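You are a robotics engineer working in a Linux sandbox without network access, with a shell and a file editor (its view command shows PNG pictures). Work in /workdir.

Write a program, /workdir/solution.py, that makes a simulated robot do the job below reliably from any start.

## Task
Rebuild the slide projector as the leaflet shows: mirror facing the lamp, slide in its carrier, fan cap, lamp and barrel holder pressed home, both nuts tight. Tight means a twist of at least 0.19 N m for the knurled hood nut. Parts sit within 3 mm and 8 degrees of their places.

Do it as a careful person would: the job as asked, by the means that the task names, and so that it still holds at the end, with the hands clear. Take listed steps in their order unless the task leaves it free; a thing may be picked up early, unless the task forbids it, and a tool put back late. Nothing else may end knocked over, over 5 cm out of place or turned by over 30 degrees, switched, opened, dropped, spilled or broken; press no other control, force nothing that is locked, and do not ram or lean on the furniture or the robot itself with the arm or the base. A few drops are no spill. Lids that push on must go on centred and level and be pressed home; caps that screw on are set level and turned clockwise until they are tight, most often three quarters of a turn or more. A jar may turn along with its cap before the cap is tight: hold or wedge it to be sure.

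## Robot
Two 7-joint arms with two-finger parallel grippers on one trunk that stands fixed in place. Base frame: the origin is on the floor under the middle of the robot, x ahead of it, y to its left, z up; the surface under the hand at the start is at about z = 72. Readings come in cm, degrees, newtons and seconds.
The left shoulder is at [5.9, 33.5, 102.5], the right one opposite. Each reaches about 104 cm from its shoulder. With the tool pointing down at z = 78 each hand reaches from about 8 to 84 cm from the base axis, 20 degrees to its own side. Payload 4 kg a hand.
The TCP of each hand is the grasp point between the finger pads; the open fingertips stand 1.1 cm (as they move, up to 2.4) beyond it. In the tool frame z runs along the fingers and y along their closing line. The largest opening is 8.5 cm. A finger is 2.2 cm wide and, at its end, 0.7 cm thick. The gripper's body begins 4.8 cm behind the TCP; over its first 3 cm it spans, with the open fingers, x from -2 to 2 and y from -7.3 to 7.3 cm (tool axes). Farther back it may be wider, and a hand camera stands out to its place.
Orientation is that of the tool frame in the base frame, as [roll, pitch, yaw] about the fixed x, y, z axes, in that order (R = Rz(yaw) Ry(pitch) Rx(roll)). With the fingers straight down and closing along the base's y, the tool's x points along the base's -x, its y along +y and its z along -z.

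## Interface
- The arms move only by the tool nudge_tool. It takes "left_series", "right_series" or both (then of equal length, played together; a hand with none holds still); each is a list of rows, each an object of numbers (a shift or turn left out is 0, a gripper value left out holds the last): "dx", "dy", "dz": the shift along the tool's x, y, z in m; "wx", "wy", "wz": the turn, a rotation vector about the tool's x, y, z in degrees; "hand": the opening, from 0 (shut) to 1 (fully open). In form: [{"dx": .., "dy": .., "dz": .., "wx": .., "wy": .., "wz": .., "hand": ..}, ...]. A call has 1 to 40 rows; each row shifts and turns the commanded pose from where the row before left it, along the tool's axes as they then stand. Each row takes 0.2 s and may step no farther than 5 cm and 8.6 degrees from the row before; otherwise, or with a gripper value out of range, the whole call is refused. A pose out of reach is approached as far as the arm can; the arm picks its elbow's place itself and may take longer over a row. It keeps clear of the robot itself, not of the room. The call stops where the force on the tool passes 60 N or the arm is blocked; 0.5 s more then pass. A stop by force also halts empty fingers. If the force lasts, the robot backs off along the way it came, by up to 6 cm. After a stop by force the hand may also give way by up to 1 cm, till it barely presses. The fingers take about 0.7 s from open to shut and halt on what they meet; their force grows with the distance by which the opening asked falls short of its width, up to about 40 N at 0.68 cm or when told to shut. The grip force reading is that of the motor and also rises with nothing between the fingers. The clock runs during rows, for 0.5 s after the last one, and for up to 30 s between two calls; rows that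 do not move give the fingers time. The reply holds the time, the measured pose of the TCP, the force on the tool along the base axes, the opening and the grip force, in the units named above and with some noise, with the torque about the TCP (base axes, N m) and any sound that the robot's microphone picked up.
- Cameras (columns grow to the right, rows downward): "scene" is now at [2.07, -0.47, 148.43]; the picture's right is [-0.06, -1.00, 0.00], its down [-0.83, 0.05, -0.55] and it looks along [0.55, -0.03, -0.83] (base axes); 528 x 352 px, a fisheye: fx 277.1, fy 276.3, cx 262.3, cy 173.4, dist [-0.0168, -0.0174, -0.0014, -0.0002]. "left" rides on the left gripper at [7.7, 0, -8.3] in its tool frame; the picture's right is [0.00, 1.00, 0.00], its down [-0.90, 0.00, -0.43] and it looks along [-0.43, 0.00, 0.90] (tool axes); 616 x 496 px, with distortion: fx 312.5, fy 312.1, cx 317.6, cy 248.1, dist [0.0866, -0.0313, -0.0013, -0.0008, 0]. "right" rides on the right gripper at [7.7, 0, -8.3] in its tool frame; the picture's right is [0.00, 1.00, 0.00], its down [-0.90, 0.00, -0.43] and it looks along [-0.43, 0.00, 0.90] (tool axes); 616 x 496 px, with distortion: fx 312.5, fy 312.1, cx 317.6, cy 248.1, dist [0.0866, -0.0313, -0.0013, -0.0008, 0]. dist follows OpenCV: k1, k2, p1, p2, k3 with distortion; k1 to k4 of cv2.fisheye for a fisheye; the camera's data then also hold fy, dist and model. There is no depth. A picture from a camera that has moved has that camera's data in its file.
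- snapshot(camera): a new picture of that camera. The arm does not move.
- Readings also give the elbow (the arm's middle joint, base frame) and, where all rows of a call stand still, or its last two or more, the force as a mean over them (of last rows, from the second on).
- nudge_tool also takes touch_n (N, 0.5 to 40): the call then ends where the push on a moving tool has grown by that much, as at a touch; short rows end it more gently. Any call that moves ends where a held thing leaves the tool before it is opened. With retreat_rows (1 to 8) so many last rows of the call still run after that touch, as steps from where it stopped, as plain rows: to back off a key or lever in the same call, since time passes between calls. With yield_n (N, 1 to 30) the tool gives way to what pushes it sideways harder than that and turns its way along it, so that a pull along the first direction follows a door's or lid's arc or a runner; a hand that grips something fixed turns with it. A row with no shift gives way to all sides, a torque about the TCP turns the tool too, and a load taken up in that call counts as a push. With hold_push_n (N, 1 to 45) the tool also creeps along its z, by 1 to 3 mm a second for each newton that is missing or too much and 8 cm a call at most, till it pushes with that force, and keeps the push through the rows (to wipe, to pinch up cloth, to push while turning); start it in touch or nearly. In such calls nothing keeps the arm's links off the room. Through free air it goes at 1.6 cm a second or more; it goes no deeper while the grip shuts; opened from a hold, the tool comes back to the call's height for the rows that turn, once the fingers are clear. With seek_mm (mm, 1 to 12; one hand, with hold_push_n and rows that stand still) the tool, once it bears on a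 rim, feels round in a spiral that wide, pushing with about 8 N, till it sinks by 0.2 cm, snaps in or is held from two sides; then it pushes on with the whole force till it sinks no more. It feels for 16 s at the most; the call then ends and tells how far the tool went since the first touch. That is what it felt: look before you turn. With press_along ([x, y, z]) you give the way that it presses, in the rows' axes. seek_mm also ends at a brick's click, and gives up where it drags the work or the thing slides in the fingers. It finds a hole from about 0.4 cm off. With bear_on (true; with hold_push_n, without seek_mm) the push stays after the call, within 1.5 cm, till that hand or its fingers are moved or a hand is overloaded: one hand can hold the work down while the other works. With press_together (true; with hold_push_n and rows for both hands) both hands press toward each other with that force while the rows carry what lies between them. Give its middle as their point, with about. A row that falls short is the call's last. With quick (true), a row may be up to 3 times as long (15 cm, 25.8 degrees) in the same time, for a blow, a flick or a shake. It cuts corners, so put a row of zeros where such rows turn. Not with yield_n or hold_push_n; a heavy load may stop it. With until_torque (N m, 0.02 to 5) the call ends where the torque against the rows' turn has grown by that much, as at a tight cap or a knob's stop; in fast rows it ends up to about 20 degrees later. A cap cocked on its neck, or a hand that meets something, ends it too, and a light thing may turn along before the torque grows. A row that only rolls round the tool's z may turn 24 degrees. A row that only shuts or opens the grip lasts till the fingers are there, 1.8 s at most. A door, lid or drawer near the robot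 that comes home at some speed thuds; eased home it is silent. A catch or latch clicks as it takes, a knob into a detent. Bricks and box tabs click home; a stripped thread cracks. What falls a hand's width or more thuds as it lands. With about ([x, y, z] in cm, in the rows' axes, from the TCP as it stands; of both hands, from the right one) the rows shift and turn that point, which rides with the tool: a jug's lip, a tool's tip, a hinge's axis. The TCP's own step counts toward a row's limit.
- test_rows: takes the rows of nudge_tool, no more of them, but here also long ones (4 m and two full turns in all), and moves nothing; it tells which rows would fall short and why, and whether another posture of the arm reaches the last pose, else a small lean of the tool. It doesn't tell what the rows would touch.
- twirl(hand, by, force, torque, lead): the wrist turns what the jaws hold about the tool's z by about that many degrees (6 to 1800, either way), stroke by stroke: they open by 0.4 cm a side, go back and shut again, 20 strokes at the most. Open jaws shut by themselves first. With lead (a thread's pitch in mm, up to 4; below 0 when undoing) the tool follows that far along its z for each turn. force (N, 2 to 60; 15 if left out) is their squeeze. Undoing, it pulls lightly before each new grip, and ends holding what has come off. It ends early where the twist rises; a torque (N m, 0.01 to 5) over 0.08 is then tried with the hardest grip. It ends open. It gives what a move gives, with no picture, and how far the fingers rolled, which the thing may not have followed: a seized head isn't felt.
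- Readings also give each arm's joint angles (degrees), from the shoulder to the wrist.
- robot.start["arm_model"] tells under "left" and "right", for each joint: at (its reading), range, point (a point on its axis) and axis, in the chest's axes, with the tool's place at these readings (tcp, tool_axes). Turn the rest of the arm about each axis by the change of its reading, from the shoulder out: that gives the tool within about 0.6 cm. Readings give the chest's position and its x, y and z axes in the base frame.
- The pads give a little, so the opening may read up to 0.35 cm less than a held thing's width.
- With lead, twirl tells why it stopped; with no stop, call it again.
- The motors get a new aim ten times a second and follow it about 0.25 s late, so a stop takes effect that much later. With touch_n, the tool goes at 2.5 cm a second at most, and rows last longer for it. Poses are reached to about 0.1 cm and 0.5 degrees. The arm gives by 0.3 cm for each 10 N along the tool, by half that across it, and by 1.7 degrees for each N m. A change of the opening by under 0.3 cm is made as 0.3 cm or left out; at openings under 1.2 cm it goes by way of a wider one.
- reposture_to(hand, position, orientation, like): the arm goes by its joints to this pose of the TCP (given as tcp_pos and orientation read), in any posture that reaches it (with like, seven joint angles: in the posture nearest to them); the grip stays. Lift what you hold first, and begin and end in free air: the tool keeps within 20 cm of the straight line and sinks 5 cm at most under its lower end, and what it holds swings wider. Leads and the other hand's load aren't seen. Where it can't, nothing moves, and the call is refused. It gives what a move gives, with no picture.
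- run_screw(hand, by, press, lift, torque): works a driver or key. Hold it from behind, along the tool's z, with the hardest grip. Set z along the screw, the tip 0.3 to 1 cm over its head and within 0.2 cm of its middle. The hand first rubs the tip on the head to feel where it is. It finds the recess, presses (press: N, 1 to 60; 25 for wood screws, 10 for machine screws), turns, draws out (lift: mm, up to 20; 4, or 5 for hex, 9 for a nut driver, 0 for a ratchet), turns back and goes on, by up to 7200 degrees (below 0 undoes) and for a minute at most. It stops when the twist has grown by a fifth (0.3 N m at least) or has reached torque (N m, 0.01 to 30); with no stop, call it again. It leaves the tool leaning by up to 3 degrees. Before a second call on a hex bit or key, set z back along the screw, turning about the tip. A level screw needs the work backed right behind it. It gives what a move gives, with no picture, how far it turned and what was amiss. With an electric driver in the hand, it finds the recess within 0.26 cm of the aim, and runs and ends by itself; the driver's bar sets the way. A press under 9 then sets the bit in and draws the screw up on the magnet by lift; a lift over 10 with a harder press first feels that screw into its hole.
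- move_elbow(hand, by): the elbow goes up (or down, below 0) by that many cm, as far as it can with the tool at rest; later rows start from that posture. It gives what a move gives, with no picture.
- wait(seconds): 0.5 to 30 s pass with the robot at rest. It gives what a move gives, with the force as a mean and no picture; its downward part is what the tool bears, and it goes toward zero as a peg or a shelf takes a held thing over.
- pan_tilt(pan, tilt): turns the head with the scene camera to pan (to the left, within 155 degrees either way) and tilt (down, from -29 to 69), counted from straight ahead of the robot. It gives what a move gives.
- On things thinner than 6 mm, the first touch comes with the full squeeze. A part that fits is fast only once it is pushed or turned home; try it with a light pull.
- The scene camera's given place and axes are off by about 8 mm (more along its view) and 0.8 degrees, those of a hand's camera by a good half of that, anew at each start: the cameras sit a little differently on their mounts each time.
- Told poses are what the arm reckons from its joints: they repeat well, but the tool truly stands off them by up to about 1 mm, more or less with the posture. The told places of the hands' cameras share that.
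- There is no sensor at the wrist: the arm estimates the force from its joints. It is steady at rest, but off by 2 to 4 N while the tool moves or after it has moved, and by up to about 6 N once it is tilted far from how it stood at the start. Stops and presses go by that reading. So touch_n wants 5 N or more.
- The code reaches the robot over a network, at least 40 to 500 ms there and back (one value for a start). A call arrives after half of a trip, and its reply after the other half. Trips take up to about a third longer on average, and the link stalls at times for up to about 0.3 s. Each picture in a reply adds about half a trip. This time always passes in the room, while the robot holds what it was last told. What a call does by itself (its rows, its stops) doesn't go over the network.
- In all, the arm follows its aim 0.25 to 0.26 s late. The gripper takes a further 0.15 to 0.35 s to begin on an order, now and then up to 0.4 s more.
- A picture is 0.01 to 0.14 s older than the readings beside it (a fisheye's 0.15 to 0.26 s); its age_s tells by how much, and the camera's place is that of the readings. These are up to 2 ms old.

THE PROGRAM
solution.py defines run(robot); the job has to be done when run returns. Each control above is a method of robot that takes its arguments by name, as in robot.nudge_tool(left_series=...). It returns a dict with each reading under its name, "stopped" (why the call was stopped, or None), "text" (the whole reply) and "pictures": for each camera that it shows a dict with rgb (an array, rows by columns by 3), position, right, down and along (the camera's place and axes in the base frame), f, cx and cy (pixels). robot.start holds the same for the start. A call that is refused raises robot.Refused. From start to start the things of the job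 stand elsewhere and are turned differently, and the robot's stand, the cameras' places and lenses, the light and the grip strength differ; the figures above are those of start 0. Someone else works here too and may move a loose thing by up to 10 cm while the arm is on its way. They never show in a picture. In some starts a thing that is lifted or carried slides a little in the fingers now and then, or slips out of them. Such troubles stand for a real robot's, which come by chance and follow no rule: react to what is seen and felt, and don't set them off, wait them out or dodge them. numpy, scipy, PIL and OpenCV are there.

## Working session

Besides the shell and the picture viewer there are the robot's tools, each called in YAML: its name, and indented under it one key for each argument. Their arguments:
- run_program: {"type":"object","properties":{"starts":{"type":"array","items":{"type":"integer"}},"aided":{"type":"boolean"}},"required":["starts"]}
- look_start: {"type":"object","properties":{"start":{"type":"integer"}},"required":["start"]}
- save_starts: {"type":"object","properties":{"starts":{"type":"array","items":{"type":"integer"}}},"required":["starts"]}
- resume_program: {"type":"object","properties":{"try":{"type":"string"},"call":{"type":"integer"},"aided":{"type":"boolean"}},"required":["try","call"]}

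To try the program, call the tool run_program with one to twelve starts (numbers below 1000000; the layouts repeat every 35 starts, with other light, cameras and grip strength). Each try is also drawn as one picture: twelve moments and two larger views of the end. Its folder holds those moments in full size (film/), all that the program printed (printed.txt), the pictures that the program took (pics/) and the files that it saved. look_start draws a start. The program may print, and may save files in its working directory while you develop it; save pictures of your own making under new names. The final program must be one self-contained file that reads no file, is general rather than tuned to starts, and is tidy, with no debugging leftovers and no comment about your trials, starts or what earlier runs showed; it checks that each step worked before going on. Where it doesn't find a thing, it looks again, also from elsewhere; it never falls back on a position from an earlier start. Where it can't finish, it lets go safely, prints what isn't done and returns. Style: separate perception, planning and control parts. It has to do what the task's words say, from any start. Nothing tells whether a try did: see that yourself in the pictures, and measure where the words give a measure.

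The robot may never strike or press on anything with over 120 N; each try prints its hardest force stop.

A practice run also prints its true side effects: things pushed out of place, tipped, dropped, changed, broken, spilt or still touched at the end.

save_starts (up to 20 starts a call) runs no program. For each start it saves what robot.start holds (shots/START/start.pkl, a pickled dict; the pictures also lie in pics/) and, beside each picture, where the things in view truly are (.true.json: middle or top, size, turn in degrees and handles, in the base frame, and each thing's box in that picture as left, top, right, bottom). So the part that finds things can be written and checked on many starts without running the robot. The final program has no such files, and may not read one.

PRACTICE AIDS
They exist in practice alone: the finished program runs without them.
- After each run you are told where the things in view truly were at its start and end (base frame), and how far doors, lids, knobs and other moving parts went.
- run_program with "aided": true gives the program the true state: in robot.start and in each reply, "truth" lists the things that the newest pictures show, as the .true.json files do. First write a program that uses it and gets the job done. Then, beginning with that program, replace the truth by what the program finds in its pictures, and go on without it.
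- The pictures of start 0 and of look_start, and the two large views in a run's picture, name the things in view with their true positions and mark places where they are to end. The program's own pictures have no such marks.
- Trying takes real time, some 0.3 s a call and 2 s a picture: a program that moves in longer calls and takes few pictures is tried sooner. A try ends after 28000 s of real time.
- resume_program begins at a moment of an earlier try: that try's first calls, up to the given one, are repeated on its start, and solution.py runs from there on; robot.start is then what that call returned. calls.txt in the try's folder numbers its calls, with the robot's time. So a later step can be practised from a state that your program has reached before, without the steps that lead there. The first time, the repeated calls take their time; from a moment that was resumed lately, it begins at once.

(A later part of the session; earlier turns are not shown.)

```bash
cd /workdir && wc -l src/*.py dev/dbg.py && cat src/00_head.py src/10_geometry.py src/20_shapes.py
```

```text
   21 src/00_head.py
  210 src/10_geometry.py
  220 src/20_shapes.py
  239 src/30_edges.py
  109 src/35_colours.py
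  211 src/40_search.py
   38 src/45_world.py
   83 src/50_kinematics.py
  114 src/55_ways.py
  151 src/60_grasps.py
   91 src/70_arm.py
  123 src/75_rig.py
  159 src/80_hands.py
   96 src/90_job.py
   92 dev/dbg.py
 1957 total
"""Rebuild the slide projector in the order of its leaflet.

The file has five parts:
  geometry    poses, convex solids and the shapes of the parts, the base and the gripper
  perception  finds those shapes in the hand cameras' pictures and fits their poses
  planning    arm kinematics, clearances and the choice of hand, grasp and way
  control     moves the arms, picks parts up and seats them
  job         the leaflet's steps, each checked before the next begins

Lengths are in cm, angles in degrees, forces in newtons; poses are 4 x 4 matrices.
"""
from copy import copy
from dataclasses import dataclass, field, replace
from functools import cached_property, lru_cache
from itertools import product

import cv2
import numpy as np
from scipy.spatial import ConvexHull
from scipy.spatial.transform import Rotation


# ======================================================================================
# Geometry: poses and solids
# ======================================================================================

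X, Y, Z = np.eye(3)


def unit(v):
    v = np.asarray(v, float)
    return v / np.maximum(np.linalg.norm(v, axis=-1, keepdims=True), 1e-12)


def pose_of(position=(0, 0, 0), rotation=None):
    pose = np.eye(4)
    pose[:3, 3] = position
    if rotation is not None:
        pose[:3, :3] = rotation
    return pose


def shift(x=0.0, y=0.0, z=0.0):
    return pose_of((x, y, z))


def turn(axis, degrees=1.0):
    """The rotation by the rotation vector axis * degrees, as a pose."""
    return pose_of(rotation=Rotation.from_rotvec(np.multiply(axis, degrees), degrees=True).as_matrix())


def inverse(pose):
    return pose_of(-pose[:3, 3] @ pose[:3, :3], pose[:3, :3].T)


def apply(pose, points):
    return np.asarray(points, float) @ pose[:3, :3].T + pose[:3, 3]


def rotation_vector(pose):
    return Rotation.from_matrix(pose[..., :3, :3]).as_rotvec(degrees=True)


def offset_between(start, end):
    """Shift and rotation vector, in the outer frame's axes, that take start to end."""
    return np.r_[end[:3, 3] - start[:3, 3], rotation_vector(end[:3, :3] @ start[:3, :3].T)]


def offset_by(pose, offset):
    """The pose shifted and turned about its own origin; undoes offset_between."""
    return pose_of(pose[:3, 3] + offset[:3], turn(offset[3:])[:3, :3] @ pose[:3, :3])


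def apart(a, b):
    """Distance and angle between two poses."""
    offset = offset_between(a, b)
    return np.linalg.norm(offset[:3]), np.linalg.norm(offset[3:])


def angle_between(a, b):
    return np.degrees(np.arccos(np.clip(unit(a) @ unit(b), -1, 1)))


class Solid:
    """The convex hull of some points, in one colour."""

    def __init__(self, points, colour):
        self.points, self.colour = np.asarray(points, float), colour
        self.low, self.high = self.points.min(0), self.points.max(0)
        self.hull = ConvexHull(self.points)
        _, first = np.unique(self.hull.equations.round(4) + 0.0, axis=0, return_index=True)
        self.planes = self.hull.equations[first]

    def edges(self):
        """Each edge as its two corners' indices and the normals of its two faces."""
        normals = self.hull.equations[:, :3]
        for face, (corners, neighbours) in enumerate(zip(self.hull.simplices, self.hull.neighbors)):
            for k, other in enumerate(neighbours):
                if other > face and normals[face] @ normals[other] < 0.9999:
                    yield corners[k - 1], corners[k - 2], normals[face], normals[other]


def box(xs, ys, zs, colour):
    """A box from its extents; a single number stands for plus and minus that much."""
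    return Solid(list(product(*[(-e, e) if np.isscalar(e) else e for e in (xs, ys, zs)])), colour)


def rounded_box(xs, ys, zs, radius, colour):
    core = box(xs, ys, zs, colour).points
    inward = np.sign(core.mean(0) - core)
    arc = np.radians([0, 30, 60, 89.5])
    ball = np.array([(np.cos(a) * np.cos(b), np.cos(a) * np.sin(b), np.sin(a)) for a, b in product(arc, arc)])
    return Solid((core[:, None] + inward[:, None] * radius * (1 - ball)).reshape(-1, 3), colour)


def prism(xs, section, colour):
    """A section of (y, z) corners, drawn out along x."""
    return Solid([(x, y, z) for x in xs for y, z in section], colour)


def lathe(profile, colour, at=(0, 0), sides=32):
    """A body of revolution about an upright axis, from (z, radius) pairs."""
    angles = np.arange(sides) * 2 * np.pi / sides
    return Solid([(at[0] + r * np.cos(a), at[1] + r * np.sin(a), z) for z, r in profile for a in angles], colour)


def rod(zs, radius, colour, at=(0, 0), sides=32):
    return lathe([(z, radius) for z in zs], colour, at, sides)


def spot(z, radius, colour="hole", at=(0, 0)):
    """A hole or a pane, drawn as a flat disc on a face."""
    return rod((z - 0.012, z + 0.012), radius, colour, at, sides=24)


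def moved(pose, solids):
    return [Solid(apply(pose, s.points), s.colour) for s in solids]


def mirrored(solids):
    """The solids together with their mirror images across y = 0."""
    return solids + [Solid(s.points * (1, -1, 1), s.colour) for s in solids]


class Shape:
    """A union of solids, with points sampled along its edges and over its skin."""

    def __init__(self, solids, spacing):
        self.solids, self.spacing = solids, spacing
        self.planes = np.vstack([s.planes for s in solids])
        self.firsts = np.cumsum([0] + [len(s.planes) for s in solids[:-1]])
        self.colours = np.array([s.colour for s in solids])
        self.centres = np.array([s.points.mean(0) for s in solids])
        self.corners = np.vstack([s.points for s in solids])
        self.middle = (self.corners.min(0) + self.corners.max(0)) / 2
        self.half_size = self.corners.max(0) - self.middle
        self.radius = np.linalg.norm(self.corners - self.middle, axis=1).max()

    def depths(self, points):
        """How far each point lies outside each solid; below zero it is inside."""
        return np.maximum.reduceat(points @ self.planes[:, :3].T + self.planes[:, 3], self.firsts, axis=1)

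    def distance(self, points):
        return self.depths(points).min(1)

    def gap_to(self, points, enough):
        """The least distance of any of the points, counted up to enough."""
        points = points[(abs(points - self.middle) < self.half_size + enough).all(1)]
        for solid in self.solids:
            near = points[((points > solid.low - max(enough, 0)) & (points < solid.high + max(enough, 0))).all(1)]
            if len(near):
                enough = min(enough, (near @ solid.planes[:, :3].T + solid.planes[:, 3]).max(1).min())
        return enough

    def hides(self, eye, points, margin):
        """Whether the shape, grown by margin, stands between the eye and each point."""
        normals = self.planes[:, :3].astype(np.float32)
        at_eye = (normals @ eye + self.planes[:, 3] - margin).astype(np.float32)
        slope = (points - eye).astype(np.float32) @ normals.T
        slope[slope == 0] = 1e-9
        crossing = -at_eye / slope
        enter = np.maximum.reduceat(np.where(slope < 0, crossing, 0), self.firsts, axis=1)
        leave = np.minimum.reduceat(np.where(slope > 0, crossing, 1), self.firsts, axis=1)
        return (np.maximum(enter, 0) < np.minimum(leave, 1)).any(1)

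    @cached_property
    def outline(self):
        """Edge samples: points, tangents, the normals on both sides, lengths and solids."""
        rows = []
        for index, solid in enumerate(self.solids):
            for a, b, left, right in solid.edges():
                start, run = solid.points[a], solid.points[b] - solid.points[a]
                length = np.linalg.norm(run)
                count = max(1, round(length / self.spacing))
                if length > 0.03:
                    rows += [np.r_[start + run * (k + 0.5) / count, run / length, left, right, length / count, index]
                             for k in range(count)]
        rows = np.array(rows)
        keep = self.distance(rows[:, :3]) > -0.02
        for face, other in ((rows[:, 6:9], rows[:, 9:12]), (rows[:, 9:12], rows[:, 6:9])):
            beyond = rows[:, :3] + 0.04 * unit(other - face * (other * face).sum(1, keepdims=True))
            same_colour = self.colours[rows[:, 13].astype(int), None] == self.colours
            goes_on = ((self.depths(beyond - 0.005 * face) < 0) & same_colour).any(1)
            sharp = (face * other).sum(1) < 0.8
            keep &= ~(sharp & goes_on & (self.distance(beyond + 0.005 * face) > 0))
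        rows = rows[keep]
        return rows[:, :3], rows[:, 3:6], rows[:, 6:9], rows[:, 9:12], rows[:, 12], rows[:, 13].astype(int)

    @cached_property
    def skin(self):
        """Points spread evenly over the outside, with their normals and colours."""
        random = np.random.default_rng(0)
        points, normals, colours = [], [], []
        for solid in self.solids:
            triangles = solid.points[solid.hull.simplices]
            areas = np.linalg.norm(np.cross(triangles[:, 1] - triangles[:, 0], triangles[:, 2] - triangles[:, 0]), axis=1) / 2
            count = int(areas.sum() / (1.5 * self.spacing) ** 2) + 1
            chosen = np.searchsorted(np.cumsum(areas), (np.arange(count) + 0.5) / count * areas.sum())
            points.append(np.einsum("nk,nkd->nd", random.dirichlet((1, 1, 1), count), triangles[chosen]))
            normals.append(solid.hull.equations[chosen, :3])
            colours += [solid.colour] * count
        points, normals = np.vstack(points), np.vstack(normals)
        outside = self.distance(points + 0.005 * normals) > 0
        return points[outside], normals[outside], np.array(colours)[outside]

    @cached_property
    def cloud(self):
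        """Surface points for judging clearances, edges first, about 0.25 cm apart or wider."""
        points = np.vstack([self.outline[0], self.skin[0]])
        _, first = np.unique(np.floor(points / 0.25).astype(int), axis=0, return_index=True)
        return points[first]


# ======================================================================================
# Geometry: the gripper, the kit and the bench
# ======================================================================================

FULL_GAP = 8.5


def fingertip(gap):
    """How far the fingertips stand beyond the TCP at this opening."""
    return np.interp(gap, (0, 1.72, 3.43, 5.12, 6.83, 8.51), (2.41, 2.41, 2.30, 2.07, 1.66, 1.08))


def pad_solids(gap):
    face, tip = gap / 2, fingertip(gap)
    corner = [(0.62 + 0.48 * np.cos(a), tip - 0.48 + 0.48 * np.sin(a)) for a in np.radians([0, 22.5, 45, 67.5, 90])]
    profile = [(side * x, z) for side in (-1, 1) for x, z in corner + [(1.1, tip - 3.74)]]
    return mirrored([Solid([(x, y, z) for x, z in profile for y in ys], colour)
                     for ys, colour in (((face, face + 0.15), "black"), ((face + 0.15, face + 0.66), "grey"))])


def hand_solids(gap):
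    """The gripper behind its pads, with camera and wrist, in the tool frame."""
    face, tip = gap / 2, fingertip(gap)
    knuckle = np.interp(gap, (0, FULL_GAP), (5.4, 7.3))
    finger = [prism((-0.75, 0.75), [(face + 0.66, tip - 0.6), (face + 1.25, tip - 1.3), (face + 1.3, tip - 4.2),
                                    (face + 0.66, tip - 4.2)], "black"),
              prism((-0.9, 0.9), [(face + 0.1, tip - 3.8), (face + 1.35, tip - 3.6), (face + 2.8, tip - 5.2),
                                  (face + 2.8, tip - 6.2), (face + 0.1, tip - 5.6)], "black"),
              prism((-1.45, 1.45), [(face + 1.7, tip - 4.9), (face + 2.8, tip - 4.7), (knuckle, -6.2), (knuckle, -9.5),
                                    (face + 1.7, -9.5)], "black"),
              prism((-2, 2), [(face, tip - 5.7), (face + 1.2, tip - 5.4), (3.2, -8.5), (0.5, -8.5), (0.5, -6.8)], "black")]
    return mirrored(finger) + [box(2, 4.2, (-9, -5.2), "black"), rod((-15, -7.8), 4.1, "black", sides=12),
                               rod((-35, -15), 4.9, "white", sides=12), box((-5.5, -3), 2.8, (-12.2, -8), "black"),
                               box((3, 7.7), 4.9, (-16.7, -13.1), "white")]


@lru_cache(maxsize=None)
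def _gripper(gap, with_camera):
    camera = [box((6.4, 9.8), 1.5, (-13.5, -8.1), "black")] if with_camera else []
    return Shape(pad_solids(gap) + hand_solids(gap) + camera, 1.0)


def gripper(gap, with_camera=True):
    return _gripper(round(float(gap), 1), with_camera)


OPEN_PADS = Shape(pad_solids(8.51), 0.2)
OPEN_HAND = Shape(hand_solids(8.51), 1.0)


@dataclass(frozen=True)
class Pinch:
    """A way to hold a part: across an axis of that width, at one of some points."""
    across: tuple
    width: float
    points: tuple
    cost: float = 0.0


@dataclass(frozen=True, eq=False)
class Kind:
    """What is known of a thing beforehand."""
    name: str
    shape: Shape
    mark: str = None            # the colour by which it is looked for
    downs: tuple = (-Z,)        # its own directions that may point down when it lies still
    folds: int = 1              # it is the same after a turn of 360 / folds degrees about its z
    pinches: tuple = ()
    rolls: bool = False         # it is round about its z, or nearly

    @cached_property
    def alike(self):
        return [turn(Z, 360 * k / self.folds) for k in range(self.folds)]


ROUND = 24


def on_axis(*heights):
    return tuple((0, 0, z) for z in heights)


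def channels(xs, ys, zs, colour):
    """Two upright U channels that face each other across y = 0."""
    (inner, outer), (lips, web, back) = xs, ys
    return mirrored([box(outer, (web, back), zs, colour), box((inner, outer), (lips, web), zs, colour),
                     box((-outer, -inner), (lips, web), zs, colour)])


def cradle(half_length, zs, colour):
    foot, floor, lips = zs
    return [box(half_length, 2.06, (foot, floor), colour)] + mirrored(
        [prism((-half_length, half_length), [(0.92, floor), (2.06, floor), (2.06, lips)], colour)])


def facing_x(x, z, solids):
    return moved(shift(x, 0, z) @ turn(Y, 90), solids)


# The base's x runs from the fan to the barrel; its origin is on the table under its middle.
DECK, OPTICAL_AXIS = 3.02, 6.52
FAN_X, POST_X, POST_Y, LAMP_X, CARRIER_X, CRADLE_X = -10.0, -11.0, 3.4, -3.4, 6.8, 11.2
MIRROR_X, BRASS_X, GREEN_X, STEEL_X = -6.2, -0.5, 1.7, 3.9


def base_solids():
    slot = [box(0.75, 2.93, (DECK, 4.02), "black")] + channels((0.34, 0.75), (2.05, 2.54, 2.93), (4.02, 5.88), "black")
    lug = Solid([(a * r, b * r, z) for a, b in product((-1, 1), repeat=2)
                 for z, r in ((DECK, 0.53), (3.8, 0.53), (4.2, 0.25))], "grey")
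    solids = [rounded_box(14.75, 5.62, (0.38, DECK), 0.57, "grey"),
              box((8.8, 10.35), (-5.92, -5.62), (1.12, 2.03), "red"),
              box((-7.78, 1.29), (-5.64, -5.62), (0.92, 2.34), "label"),
              rod((DECK, 4.1), 1.41, "black", (FAN_X, 0)),
              lathe([(4.1, 0.3), (7.36, 0.3), (7.48, 0.18)], "steel", (FAN_X, 0), 16),
              rod((DECK, 4.31), 1.42, "white", (LAMP_X, 0)),
              Solid([(x, y, z) for y in (-1.39, 1.39)
                     for x, z in ((8.03, DECK), (8.47, DECK), (8.47, 5.24), (8.18, 5.66), (8.03, 5.66))], "grey")]
    solids += mirrored([spot(4.31, 0.18, at=(LAMP_X, 0.6)),
                        rod((DECK, 10.48), 0.5, "steel", (POST_X, POST_Y), 24),
                        lathe([(10.48, 0.31), (11.63, 0.31), (11.83, 0.16)], "steel", (POST_X, POST_Y), 16),
                        box((CRADLE_X - 0.8, CRADLE_X + 0.8), (2.06, 3.52), (DECK, 4.99), "grey"),
                        spot(4.99, 0.31, at=(CRADLE_X, 2.8))]
                       + moved(shift(-13.08, 3.98), [lug]) + moved(shift(4.33, 3.98), [lug]))
    solids += moved(shift(CARRIER_X), channels((0.74, 1.14), (2.74, 3.24, 3.64), (DECK, 5.09), "grey"))
    solids += moved(shift(CRADLE_X), cradle(2.02, (DECK, 4.53, 5.64), "grey"))
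    for x in (MIRROR_X, BRASS_X, GREEN_X, STEEL_X):
        solids += moved(shift(x), slot)
    return solids


def board_solids():
    solids = [box(7.98, 12.47, (0, 1), "wood"), box((3, 5.95), (4, 11.87), (1, 2.35), "wood"),
              box((2.72, 6.31), (-2.97, 0.61), (1, 2.27), "wood")]
    solids += moved(shift(-3.58, 1.01) @ turn(Z, 90), channels((0.74, 1.14), (2.74, 3.24, 3.64), (1, 2.1), "wood"))
    return solids + moved(shift(-4.2, 8.82), cradle(2.0, (1, 1.58, 2.68), "wood"))


RACK_SLOTS = [shift(3.1 * k, 0, 3.7) for k in range(-2, 3)]


def rack_solids():
    solids = [box(7.78, 3.59, (0, 1.18), "wood")]
    for k, slot in enumerate(RACK_SLOTS):
        widths = (0.2, 0.59) if k == 2 else (0.35, 0.74)
        solids += moved(shift(slot[0, 3]), channels(widths, (2.1, 2.57, 2.95), (1.18, 2.48), "wood"))
    return solids


def bench_solids():
    """The wall and the other kits with their leaflets, in the frame of the base."""
    leaflet = [(24.3, 0), (39.4, 26.3), (44.5, 0)]
    return ([prism(xs, leaflet, "white") for xs in ((-95, -52), (51.3, 95))]
            + [box(95, (45, 55), (0, 60), "white"),
               box((-61, -41.5), (-8.4, 8.4), (0, 1.2), "wood"), box((-61, -42.3), (-7.5, 7.5), (1.2, 4.2), "steel"),
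               box((-65, -43), (11.8, 15.8), (0, 3.2), "red"), box((-95, -63), (-9, 21), (0, 10), "green"),
               box((42.5, 95), (-9, 11.9), (0, 1.7), "wood"), box((43.7, 52), (-8, 10), (1.7, 4), "red"),
               box((47.5, 95), (-8, 11), (4, 16), "steel")])


def wheel_solids():
    blade = [box((0.75, 2.33), 0.1, (0.3, 1.21), "red")]
    return ([rod((0, 0.3), 2.39, "red"), rod((0.3, 2.38), 0.8, "red", sides=24), spot(2.38, 0.34), spot(0, 0.34)]
            + [solid for k in range(8) for solid in moved(turn(Z, 45 * k), blade)])


def lamp_solids():
    dome = [(4.4 + 1.2 * np.sin(a), 1.15 * np.cos(a)) for a in np.radians([0, 15, 30, 45, 60, 75, 88])]
    return ([rod((0, 1.16), 1.19, "steel"), rod((1.16, 4.4), 1.15, "glass"), lathe(dome, "blue")]
            + mirrored([lathe([(0, 0.18), (-0.85, 0.18), (-1.0, 0.09)], "brass", (0, 0.6), 12)]))


def plate(name, colour, panes, thickness=0.6):
    """A square frame whose x is square to its faces."""
    shape = Shape([box(thickness / 2, 2.49, 2.49, colour)] + panes, 0.15)
    edges = Pinch(Y, 5.0, on_axis(1.4, 2.0) + tuple((x, 0, z) for x in (0.3, -0.3) for z in (1.4, 0)))
    return Kind(name, shape, colour, (X, -X), 1, (edges,))


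def round_panes(front, back):
    return [pane for x, colour in ((0.3, front), (-0.3, back)) if colour for pane in facing_x(x, 0, [spot(0, 1.94, colour)])]


BASE = Kind("projector base", Shape(base_solids(), 0.3), "grey")
BOARD = Kind("parts board", Shape(board_solids(), 0.35), "wood")
RACK = Kind("lens rack", Shape(rack_solids(), 0.25), "wood", folds=2)
LEAFLET = Kind("leaflet", Shape([prism((-21.1, 21.1), [(-9.7, 0), (5.2, 26.4), (9.7, 0)], "white")], 0.8))
BENCH = Kind("bench", Shape(bench_solids(), 0.8))

WHEEL = Kind("fan wheel", Shape(wheel_solids(), 0.15), "red", (-Z, unit((-0.55, 0, 0.83)), Z), 8,
             (Pinch(Y, 1.6, on_axis(2.0, 2.4)), Pinch(Y, 4.76, on_axis(0.6, 0), cost=3)), True)
CAP = Kind("fan cap", Shape([lathe([(0, 0.81), (1.1, 0.81), (1.18, 0.72)], "white"), spot(0, 0.3)], 0.1), "white",
           (-Z, Z, X), ROUND, (Pinch(Y, 1.6, on_axis(0.85, 0.6, 0.3)),), True)
LAMP = Kind("lamp", Shape(lamp_solids(), 0.15), "blue", tuple(turn(Z, a)[:3, 0] for a in (0, 45, 90, 135)), 2,
            tuple(Pinch(turn(Z, a)[:3, 1], 2.3, on_axis(3.2, 2.4), cost=0.004 * min(a, 180 - a)) for a in range(0, 180, 10)), True)
MIRROR = plate("mirror", "black", round_panes("pane", None))
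BRASS_LENS = plate("brass-framed lens", "brass", round_panes("pane", "pane"))
GREEN_FILTER = plate("green heat filter", "green", round_panes("pane", "pane"))
STEEL_LENS = plate("steel-framed lens", "steel", round_panes("pane", "pane"))
SLIDE = plate("slide", "white", [box(0.16, 1.75, 1.2, "picture")], 0.3)
PLATES = (GREEN_FILTER, BRASS_LENS, MIRROR, SLIDE, STEEL_LENS)
HOOD = Kind("hood", Shape([box(9.42, 4.88, (0, 7.83), "teal"), box((-2.03, 3.55), 1.97, (7.83, 9.8), "chimney")]
                          + mirrored([spot(7.83, 0.33, at=(-6.72, POST_Y))]) + facing_x(9.42, 3.6, [spot(0, 1.7)]), 0.3),
            "teal", (-Z,), 1, (Pinch(X, 5.6, ((0.76, 0, 9.2),)), Pinch(Y, 3.95, ((0.3, 0, 9.2),), cost=2)))
NUT = Kind("hood nut", Shape([rod((0, 0.58), 0.7, "black"), rod((0.58, 1.46), 1.21, "black"), spot(1.46, 0.31),
                              spot(0, 0.31)], 0.1), "black", (-Z, Z, X), ROUND, (Pinch(Y, 2.4, on_axis(1.2, 0.9)),), True)
CARRIER = Kind("slide carrier", Shape([box(0.7, 3.18, (0, 0.84), "orange")]
                                      + channels((0.2, 0.7), (1.82, 2.55, 3.18), (0.84, 4.45), "orange"), 0.15),
               "orange", (-Z, X, Z, Y), 2, (Pinch(Y, 6.36, on_axis(3.5, 2.6, 1.0) + ((0.3, 0, 3.5), (-0.3, 0, 3.5))),
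                                           Pinch(X, 1.4, ((0, 2.7, 3.6), (0, -2.7, 3.6), (0, 0, 0.5)), cost=4),
                                           Pinch(Z, 0.84, on_axis(0.42), cost=3), Pinch(-Z, 0.84, on_axis(0.42), cost=3)))
BARREL = Kind("lens barrel", Shape([rod((0, 4.8), 1.96, "black"), rod((4.8, 6.1), 2.39, "steel"), spot(6.1, 1.68, "pane")], 0.2),
              "black", (unit((1, 0, -0.085)), -Z, Z), ROUND,
              (Pinch(Y, 3.95, on_axis(2.9, 2.0)), Pinch(Y, 4.78, on_axis(5.3), cost=3)), True)
HOLDER = Kind("barrel holder", Shape([box(0.67, 3.18, (3.58, 4.29), "brass")] + mirrored(
    [box(0.67, (2.41, 3.18), (0, 3.58), "brass"), lathe([(0, 0.29), (-1.05, 0.29), (-1.15, 0.2)], "steel", (0, 2.8), 16)]), 0.15),
              "brass", (X, -Z, Z, Y), 2, (Pinch(Y, 6.36, on_axis(3.2, 2.2, 1.2)), Pinch(X, 1.34, on_axis(4.15, 3.9), cost=1),
                                          Pinch(Z, 0.71, on_axis(3.93), cost=3), Pinch(-Z, 0.71, on_axis(3.93), cost=3),
                                          Pinch(Y, 0.77, ((0, 2.8, 2), (0, -2.8, 2)), cost=4)))
```

```bash
cd /workdir && cat src/30_edges.py src/35_colours.py
```

```text
# ======================================================================================
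# Perception: views and the fitting of a shape's edges to them
# ======================================================================================

CAMERA_IN_TOOL = shift(7.7, 0, -8.35) @ turn(Y, -25.5) @ turn(Z, 90)


class Camera:
    """A hand camera and what has been learnt about its mount and its colours."""

    def __init__(self):
        self.mount = CAMERA_IN_TOOL.copy()
        self.table_rgb = None


class View:
    """One picture of a hand camera, with the tool's pose and opening when it was taken."""

    def __init__(self, picture, camera, tool, gap):
        self.camera, self.tool, self.gap, self.rgb = camera, tool, gap, picture["rgb"]
        self.load = []      # what the hand holds, as screens
        self.soft = cv2.GaussianBlur(np.float32(self.rgb), (0, 0), 0.9)
        self.focal = np.array([picture["f"], picture.get("fy", picture["f"])])
        self.centre = np.array([picture["cx"], picture["cy"]])
        self.distortion = np.array(picture["dist"], float)
        self.size = np.array(self.rgb.shape[1::-1])
        self.tone = cv2.GaussianBlur(np.sqrt(self.rgb.astype(np.float32) + 6) * 16, (0, 0), 0.6)

    @property
    def pose(self):
        return self.tool @ self.camera.mount

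    @property
    def eye(self):
        return self.pose[:3, 3]

    @property
    def fingers(self):
        """The hand as something that hides other things."""
        return gripper(self.gap, with_camera=False), self.tool, 0.06

    def from_tool(self):
        """The same view with the tool's frame for the world's."""
        view = copy(self)
        view.tool = np.eye(4)
        return view

    def project(self, points):
        """Pixels of points; those far outside the field of view get (-100, -100)."""
        local = apply(inverse(self.pose), points)
        x, y = np.moveaxis(local[..., :2] / np.maximum(local[..., 2:], 1e-3), -1, 0)
        k1, k2, p1, p2, k3 = self.distortion
        r2 = np.minimum(x * x + y * y, 2.5)
        gain = 1 + r2 * (k1 + r2 * (k2 + r2 * k3))
        bent = np.stack([x * gain + 2 * p1 * x * y + p2 * (r2 + 2 * x * x),
                         y * gain + 2 * p2 * x * y + p1 * (r2 + 2 * y * y)], -1)
        return np.where(r2[..., None] < 2.5, bent * self.focal + self.centre, -100.0)

    def rays(self, pixels):
        matrix = np.array([[self.focal[0], 0, self.centre[0]], [0, self.focal[1], self.centre[1]], [0, 0, 1]])
        flat = cv2.undistortPoints(np.asarray(pixels, float).reshape(-1, 1, 2), matrix, self.distortion)[:, 0]
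        return unit(np.c_[flat, np.ones(len(flat))] @ self.pose[:3, :3].T)

    def on_level(self, pixels, z):
        """Where the rays through these pixels meet the level z."""
        rays = self.rays(pixels)
        return self.eye + rays * (z - self.eye[2]) / np.minimum(rays[:, 2:], -1e-3)

    def inside(self, pixels, border=3):
        return ((pixels >= border) & (pixels < self.size - border)).all(-1)

    def in_sight(self, points, screens):
        seen = self.inside(self.project(points))
        seen[seen] = ~hidden(self.eye, points[seen], screens)
        return seen


def hidden(eye, points, screens):
    """Whether any of the (shape, pose, margin) stands between the eye and each point."""
    covered = np.zeros(len(points), bool)
    for shape, pose, margin in screens:
        index = np.flatnonzero(~covered)
        start, ends = apply(inverse(pose), eye), apply(inverse(pose), points[index])
        run = ends - start
        nearest = np.clip(run @ (shape.middle - start) / (run * run).sum(1), 0, 1)
        near = np.linalg.norm(start + nearest[:, None] * run - shape.middle, axis=1) < shape.radius + 0.3
        if near.any():
            covered[index[near]] = shape.hides(start, ends[near], margin)
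    return covered


def sample(image, pixels):
    """An image's values at a (rows, columns, 2) array of pixel positions."""
    pixels = pixels.astype(np.float32)
    return cv2.remap(image, pixels[..., 0], pixels[..., 1], cv2.INTER_LINEAR, borderMode=cv2.BORDER_REPLICATE)


class Contour:
    """Those edge samples of a posed shape that one view can show."""

    def __init__(self, view, shape, pose, others):
        points, tangents, left, right, lengths, _ = shape.outline
        sight = unit(apply(inverse(pose), view.eye) - points)
        facing_left, facing_right = (left * sight).sum(1), (right * sight).sum(1)
        silhouette = facing_left * facing_right < 0
        crease = ((left * right).sum(1) < 0.8) & (facing_left > 0) & (facing_right > 0)
        foreshortening = np.linalg.norm(np.cross(tangents, sight), axis=1)
        index = np.flatnonzero((silhouette | crease) & (foreshortening > 0.25))
        index = index[view.in_sight(apply(pose, points[index] + 0.03 * sight[index]), [(shape, pose, -0.015)] + others)]
        self.view, self.index = view, index
        self.points, self.tangents, self.silhouette = points[index], tangents[index], silhouette[index]
        ranges = np.linalg.norm(apply(pose, self.points) - view.eye, axis=1)
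        self.lengths = lengths[index] * foreshortening[index] * view.focal[0] / ranges

    def match(self, pose, reach):
        """Search across each edge, reach pixels either way, for the picture's edge.

        Returns the samples, the pixel shift per cm of their movement, the offsets found
        in pixels and how much each of them counts.
        """
        view, points = self.view, apply(pose, self.points)
        pixels = view.project(points)
        motion = np.stack([view.project(points + 0.01 * axis) - pixels for axis in (X, Y, Z)], 1) / 0.01
        along = unit(np.einsum("nd,ndk->nk", self.tangents @ pose[:3, :3].T, motion))
        across = along[:, ::-1] * (1, -1)
        step = max(0.5, reach / 10)
        offsets = np.arange(-int(reach / step) - 2, int(reach / step) + 3) * step
        line = pixels[:, None] + offsets[:, None] * across[:, None]
        profile = sum(sample(view.tone, line + side * along[:, None]) for side in (-1.2, 0, 1.2)) / 3
        slope = np.linalg.norm(profile[:, 2:] - profile[:, :-2], axis=2) / (2 * step) * max(1.0, step)
        before, here, after = slope[:, :-2], slope[:, 1:-1], slope[:, 2:]
        peaks = np.where((here >= before) & (here > after), here, 0)
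        best = (peaks * np.exp(-0.5 * (offsets[2:-2] / (0.6 * reach)) ** 2)).argmax(1)
        rows = np.arange(len(best))
        before, here, after = before[rows, best], here[rows, best], after[rows, best]
        vertex = np.clip(0.5 * (before - after) / np.minimum(before - 2 * here + after, -1e-6), -0.5, 0.5)
        contrast = np.maximum(peaks[rows, best] - 2.5, 0)
        weights = contrast / (contrast + 8) * view.inside(pixels)
        return points, np.einsum("ndk,nk->nd", motion, across), offsets[2:-2][best] + vertex * step, weights


def twist_rows(points, pull, origin):
    """How shifts (cm) and turns (degrees) about origin move the points across their edges."""
    return np.c_[pull, np.radians(np.cross(points - origin, pull))]


def solve_robustly(rows, offsets, weights, prior, prior_offset, reach):
    """The step that best explains the offsets, outliers aside."""
    step, spread = np.zeros(rows.shape[1]), max(0.6, reach / 3)
    for width in (2 * spread, spread, spread):
        trust = weights / (1 + ((offsets - rows @ step) / width) ** 2) ** 2
        information = rows.T @ (rows * trust[:, None]) + prior
        step = np.linalg.solve(information, rows.T @ (trust * offsets) + prior @ prior_offset)
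    return step


@dataclass
class Fit:
    pose: np.ndarray
    support: float          # the share of the expected edges that the pictures show
    seen: float             # the length of the expected edges, in pixels
    colours: float = 0.0    # how well the pictures' colours agree, from -1 to 1

    @property
    def merit(self):
        return self.support * self.seen / (self.seen + 60) * np.clip(0.5 + self.colours, 0, 1.1)

    @property
    def confirms(self):
        """Whether it is good enough for a thing that was expected just there."""
        return self.support > 0.43 and self.seen > 60 and self.colours > -0.35


def fit_edges(shape, pose, views, spread, reaches, others=(), expected=None):
    """Move a shape till its edges lie on those of the views.

    The spread tells how far it may be from the expected pose: six numbers, or rows of six
    for as many ways to be off. The reaches are the search widths in pixels, one for each round.
    """
    to_middle, ways = shift(*shape.middle), np.diag(spread) if np.ndim(spread) == 1 else spread
    centred, prior = pose @ to_middle, np.linalg.inv(ways.T @ ways)
    anchor = centred if expected is None else expected @ to_middle
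    outlined, support, seen = None, 0.0, 0.0
    for reach in reaches:
        if outlined is None or np.any(np.greater(apart(outlined, pose), (0.6, 3))):
            contours = [Contour(view, shape, pose, [view.fingers, *view.load, *others]) for view in views]
            contours, outlined = [contour for contour in contours if len(contour.points) > 3], pose
        if not contours:
            return Fit(pose, 0.0, 0.0)
        points, pull, offsets, weights = map(np.concatenate, zip(*[contour.match(pose, reach) for contour in contours]))
        lengths = np.concatenate([contour.lengths for contour in contours])
        rows = twist_rows(points, pull, centred[:3, 3])
        step = solve_robustly(rows, offsets, weights * lengths / 4, prior, offset_between(centred, anchor), reach)
        centred = offset_by(centred, step)
        pose, seen = centred @ inverse(to_middle), lengths.sum()
        support = (lengths * np.minimum(2 * weights, 1) * np.exp(-0.5 * ((offsets - rows @ step) / 0.8) ** 2)).sum() / seen
    return Fit(pose, support, seen)


def find_pads(views):
    """Shift the camera on its mount till the open pads lie where its pictures show them."""
    view = views[0].from_tool()
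    tone = np.median([v.tone.mean(2) for v in views], 0).astype(np.float32)
    contour = Contour(view, OPEN_PADS, view.tool, [(OPEN_HAND, view.tool, 0)])
    points, tangents = contour.points[contour.silhouette], contour.tangents[contour.silhouette]
    across = unit(view.project(points + 0.01 * tangents) - view.project(points))[:, ::-1] * (2, -2)
    shifts = np.array(list(product(np.arange(-1.6, 1.61, 0.12), repeat=3)))
    scores = []
    for some in np.array_split(shifts, 10):
        pixels = view.project(points - some[:, None])
        scores.append(np.sqrt(abs(sample(tone, pixels + across) - sample(tone, pixels - across))).mean(1))
    view.camera.mount = shift(*shifts[np.concatenate(scores).argmax()]) @ view.camera.mount
    calibrate(views, None, (6, 5, 4, 3, 2))


def calibrate(views, base_pose, reaches):
    """Fit one camera's mount to the open pads and, if its pose is given, to the base."""
    camera = views[0].camera
    prior = np.diag(1 / np.square([0.5, 0.5, 0.5, 0.4, 0.4, 0.4, 1, 1, 1, 0.1, 0.1, 3]))
    for reach in reaches:
        blocks = []
        for view in views:
            sights = [(OPEN_PADS, view.tool, [(OPEN_HAND, view.tool, 0)])]
            if base_pose is not None:
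                sights.append((BASE.shape, base_pose, [view.fingers]))
            for shape, pose, others in sights:
                contour = Contour(view, shape, pose, others)
                if len(contour.points) > 3:
                    points, pull, offsets, weights = contour.match(pose, reach)
                    by_mount = -twist_rows(apply(inverse(view.tool), points), pull @ view.tool[:3, :3], camera.mount[:3, 3])
                    by_base = twist_rows(points, pull, pose[:3, 3]) * (shape is BASE.shape)
                    blocks.append(np.c_[by_mount, by_base, offsets, weights * contour.lengths / 4])
        table = np.vstack(blocks)
        back = np.r_[offset_between(camera.mount, CAMERA_IN_TOOL), np.zeros(6)]
        step = solve_robustly(table[:, :12], table[:, 12], table[:, 13], prior, back, reach)
        camera.mount = offset_by(camera.mount, step[:6])
        base_pose = None if base_pose is None else offset_by(base_pose, step[6:])
    return base_pose


# ======================================================================================
# Perception: colours
# ======================================================================================

# Brightness, its spread, red over green and blue over green: logarithms, against the table top.
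TINTS = {"table": (-0.03, 0.36, 0.0, 0.0), "wood": (0.25, 0.5, 0.28, -0.3), "brass": (0.3, 0.4, 0.29, -0.7),
         "orange": (0.25, 0.45, 0.68, -0.79), "red": (0.0, 0.45, 1.15, -0.19), "green": (-0.15, 0.45, -0.4, -0.46),
         "teal": (0.0, 0.4, -0.18, -0.05), "blue": (-0.1, 0.5, -0.12, 0.3), "white": (0.68, 0.25, 0.09, -0.09),
         "steel": (0.3, 0.38, 0.1, -0.08), "glass": (0.41, 0.2, 0.09, -0.1), "grey": (-0.5, 0.42, 0.01, 0.05),
         "black": (-0.8, 0.45, 0.06, 0.0), "hole": (-1.5, 0.5, 0.04, 0.02), "chimney": (-0.7, 0.6, 0.02, 0.0)}
NEUTRAL = np.array([0.05, -0.02])
STRAY = 25          # the likelihood of a pixel that shows none of these


def tints(rgb, table_rgb):
    """Brightness and hue; the hue is freed of the warmer light that fills the shade."""
    logs = np.log(rgb / np.float32(table_rgb) + np.float32(0.08))
    brightness = np.maximum(np.maximum(logs[..., 0], logs[..., 1]), logs[..., 2])
    return brightness, logs[..., ::2] - logs[..., 1:2] + (brightness[..., None] - 0.08) * np.float32([0.06, -0.09])


def likelihood(brightness, hue, colour):
    """How well pixels suit a colour; glare and shade mostly change its saturation."""
    level, spread, *centre = TINTS[colour]
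    saturation = np.linalg.norm(centre - NEUTRAL)
    along = unit(centre - NEUTRAL + 1e-3)
    widths = (0.03 + 0.25 * saturation, 0.025 + 0.07 * saturation) if colour != "table" else (0.022, 0.017)
    misfit = ((hue - np.float32(centre)) @ np.float32(np.c_[along, along[::-1] * (1, -1)] / widths)) ** 2
    misfit = misfit[..., 0] + misfit[..., 1] + ((brightness - level) / spread) ** 2
    return (1 + misfit / 7) ** -5 / float(spread * widths[0] * widths[1])


def learn_table_colour(views):
    """The commonest hue in the views of one camera is that of the table top."""
    rgb = np.vstack([view.soft[:int(0.6 * view.size[1]):4, ::4].reshape(-1, 3) for view in views])
    rgb = rgb[(rgb.min(1) > 45) & (rgb.max(1) < 190)]
    hue = np.log(rgb[:, ::2] / rgb[:, 1:2])
    counts, reds, blues = np.histogram2d(*hue.T, bins=80, range=[(-0.4, 0.4)] * 2)
    red, blue = np.unravel_index(cv2.GaussianBlur(counts, (0, 0), 1.2).argmax(), counts.shape)
    near = np.linalg.norm(hue - (reds[red] + 0.005, blues[blue] + 0.005), axis=1) < 0.035
    views[0].camera.table_rgb = np.median(rgb[near], 0)


class Window:
    """A square pinhole cut-out of a view, weighed against what the known things put there."""

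    def __init__(self, view, world, without, target, field_of_view, half):
        along = unit(target - view.eye)
        right = unit(np.cross(view.pose[:3, 1], along))
        self.pose = pose_of(view.eye, np.column_stack([right, np.cross(along, right), along]))
        self.half, self.focal = half, half / field_of_view
        columns, rows = np.meshgrid(*[np.arange(-half, half + 1) / self.focal] * 2)
        pixels = view.project(apply(self.pose, np.dstack([columns, rows, np.ones_like(rows)])))
        self.tints = tints(sample(view.soft, pixels), view.camera.table_rgb)

        blind = self.canvas()
        self.paint(blind, gripper(view.gap, with_camera=False).solids, view.tool)
        for thing in (world.bench, world.leaflet):
            if thing.pose is not None and thing not in without:
                self.paint(blind, thing.kind.shape.solids, thing.pose)
        self.visible = view.inside(pixels) & (cv2.dilate(blind, None) == 0)
        masks = {}
        for thing in world.known(without):
            if self.shows(thing):
                for solid in thing.kind.shape.solids:
                    self.paint(masks.setdefault(solid.colour, self.canvas()), [solid], thing.pose)
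        self.backdrop = likelihood(*self.tints, "table") + sum(
            likelihood(*self.tints, colour) * cv2.dilate(mask, None) for colour, mask in masks.items() if colour in TINTS)
        self.evidence = lru_cache(maxsize=None)(self.weigh)

    def canvas(self, half=None):
        return np.zeros((2 * (half or self.half) + 1,) * 2, np.uint8)

    def shows(self, thing):
        x, y, z = apply(inverse(self.pose), thing.middle)
        return np.hypot(x, y) < 1.42 * z * self.half / self.focal + 1.5 * thing.kind.shape.radius

    def project(self, points):
        """Pixels, counted from the middle of the window."""
        local = apply(inverse(self.pose), points)
        return local[..., :2] / np.maximum(local[..., 2:], 1) * self.focal

    def paint(self, canvas, solids, pose, labels=None):
        """Fill in the solids, one after the other, cut off 1 cm before the camera."""
        to_camera = inverse(self.pose) @ pose
        for solid in solids:
            points = apply(to_camera, solid.points)
            near = points[:, 2] < 1
            if near.any():
                ahead, run = points[~near, None], points[near] - points[~near, None]
                points = np.vstack([ahead[:, 0], (ahead + run * (1 - ahead[..., 2:]) / run[..., 2:]).reshape(-1, 3)])
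            if len(points):
                pixels = np.int32(16 * (points[:, :2] / points[:, 2:] * self.focal + len(canvas) // 2))
                cv2.fillConvexPoly(canvas, cv2.convexHull(pixels), labels.get(solid.colour, 0) if labels else 1, shift=4)

    def weigh(self, colour):
        """From 1, where only this colour explains a pixel, to -1, where only the backdrop does."""
        suits = likelihood(*self.tints, colour)
        return np.float32((suits - self.backdrop) / (suits + self.backdrop + STRAY) * self.visible)

    def stencils(self, shape, pose, half=None):
        """For each colour of the posed shape, the pixels that show it."""
        labels = {colour: k + 1 for k, colour in enumerate(set(shape.colours) & set(TINTS))}
        heights = (shape.centres @ pose[2, :3]).round(2)
        canvas = self.canvas(half)
        self.paint(canvas, [shape.solids[k] for k in heights.argsort(kind="stable")], pose, labels)
        return {colour: np.float32(canvas == label) for colour, label in labels.items()}
```

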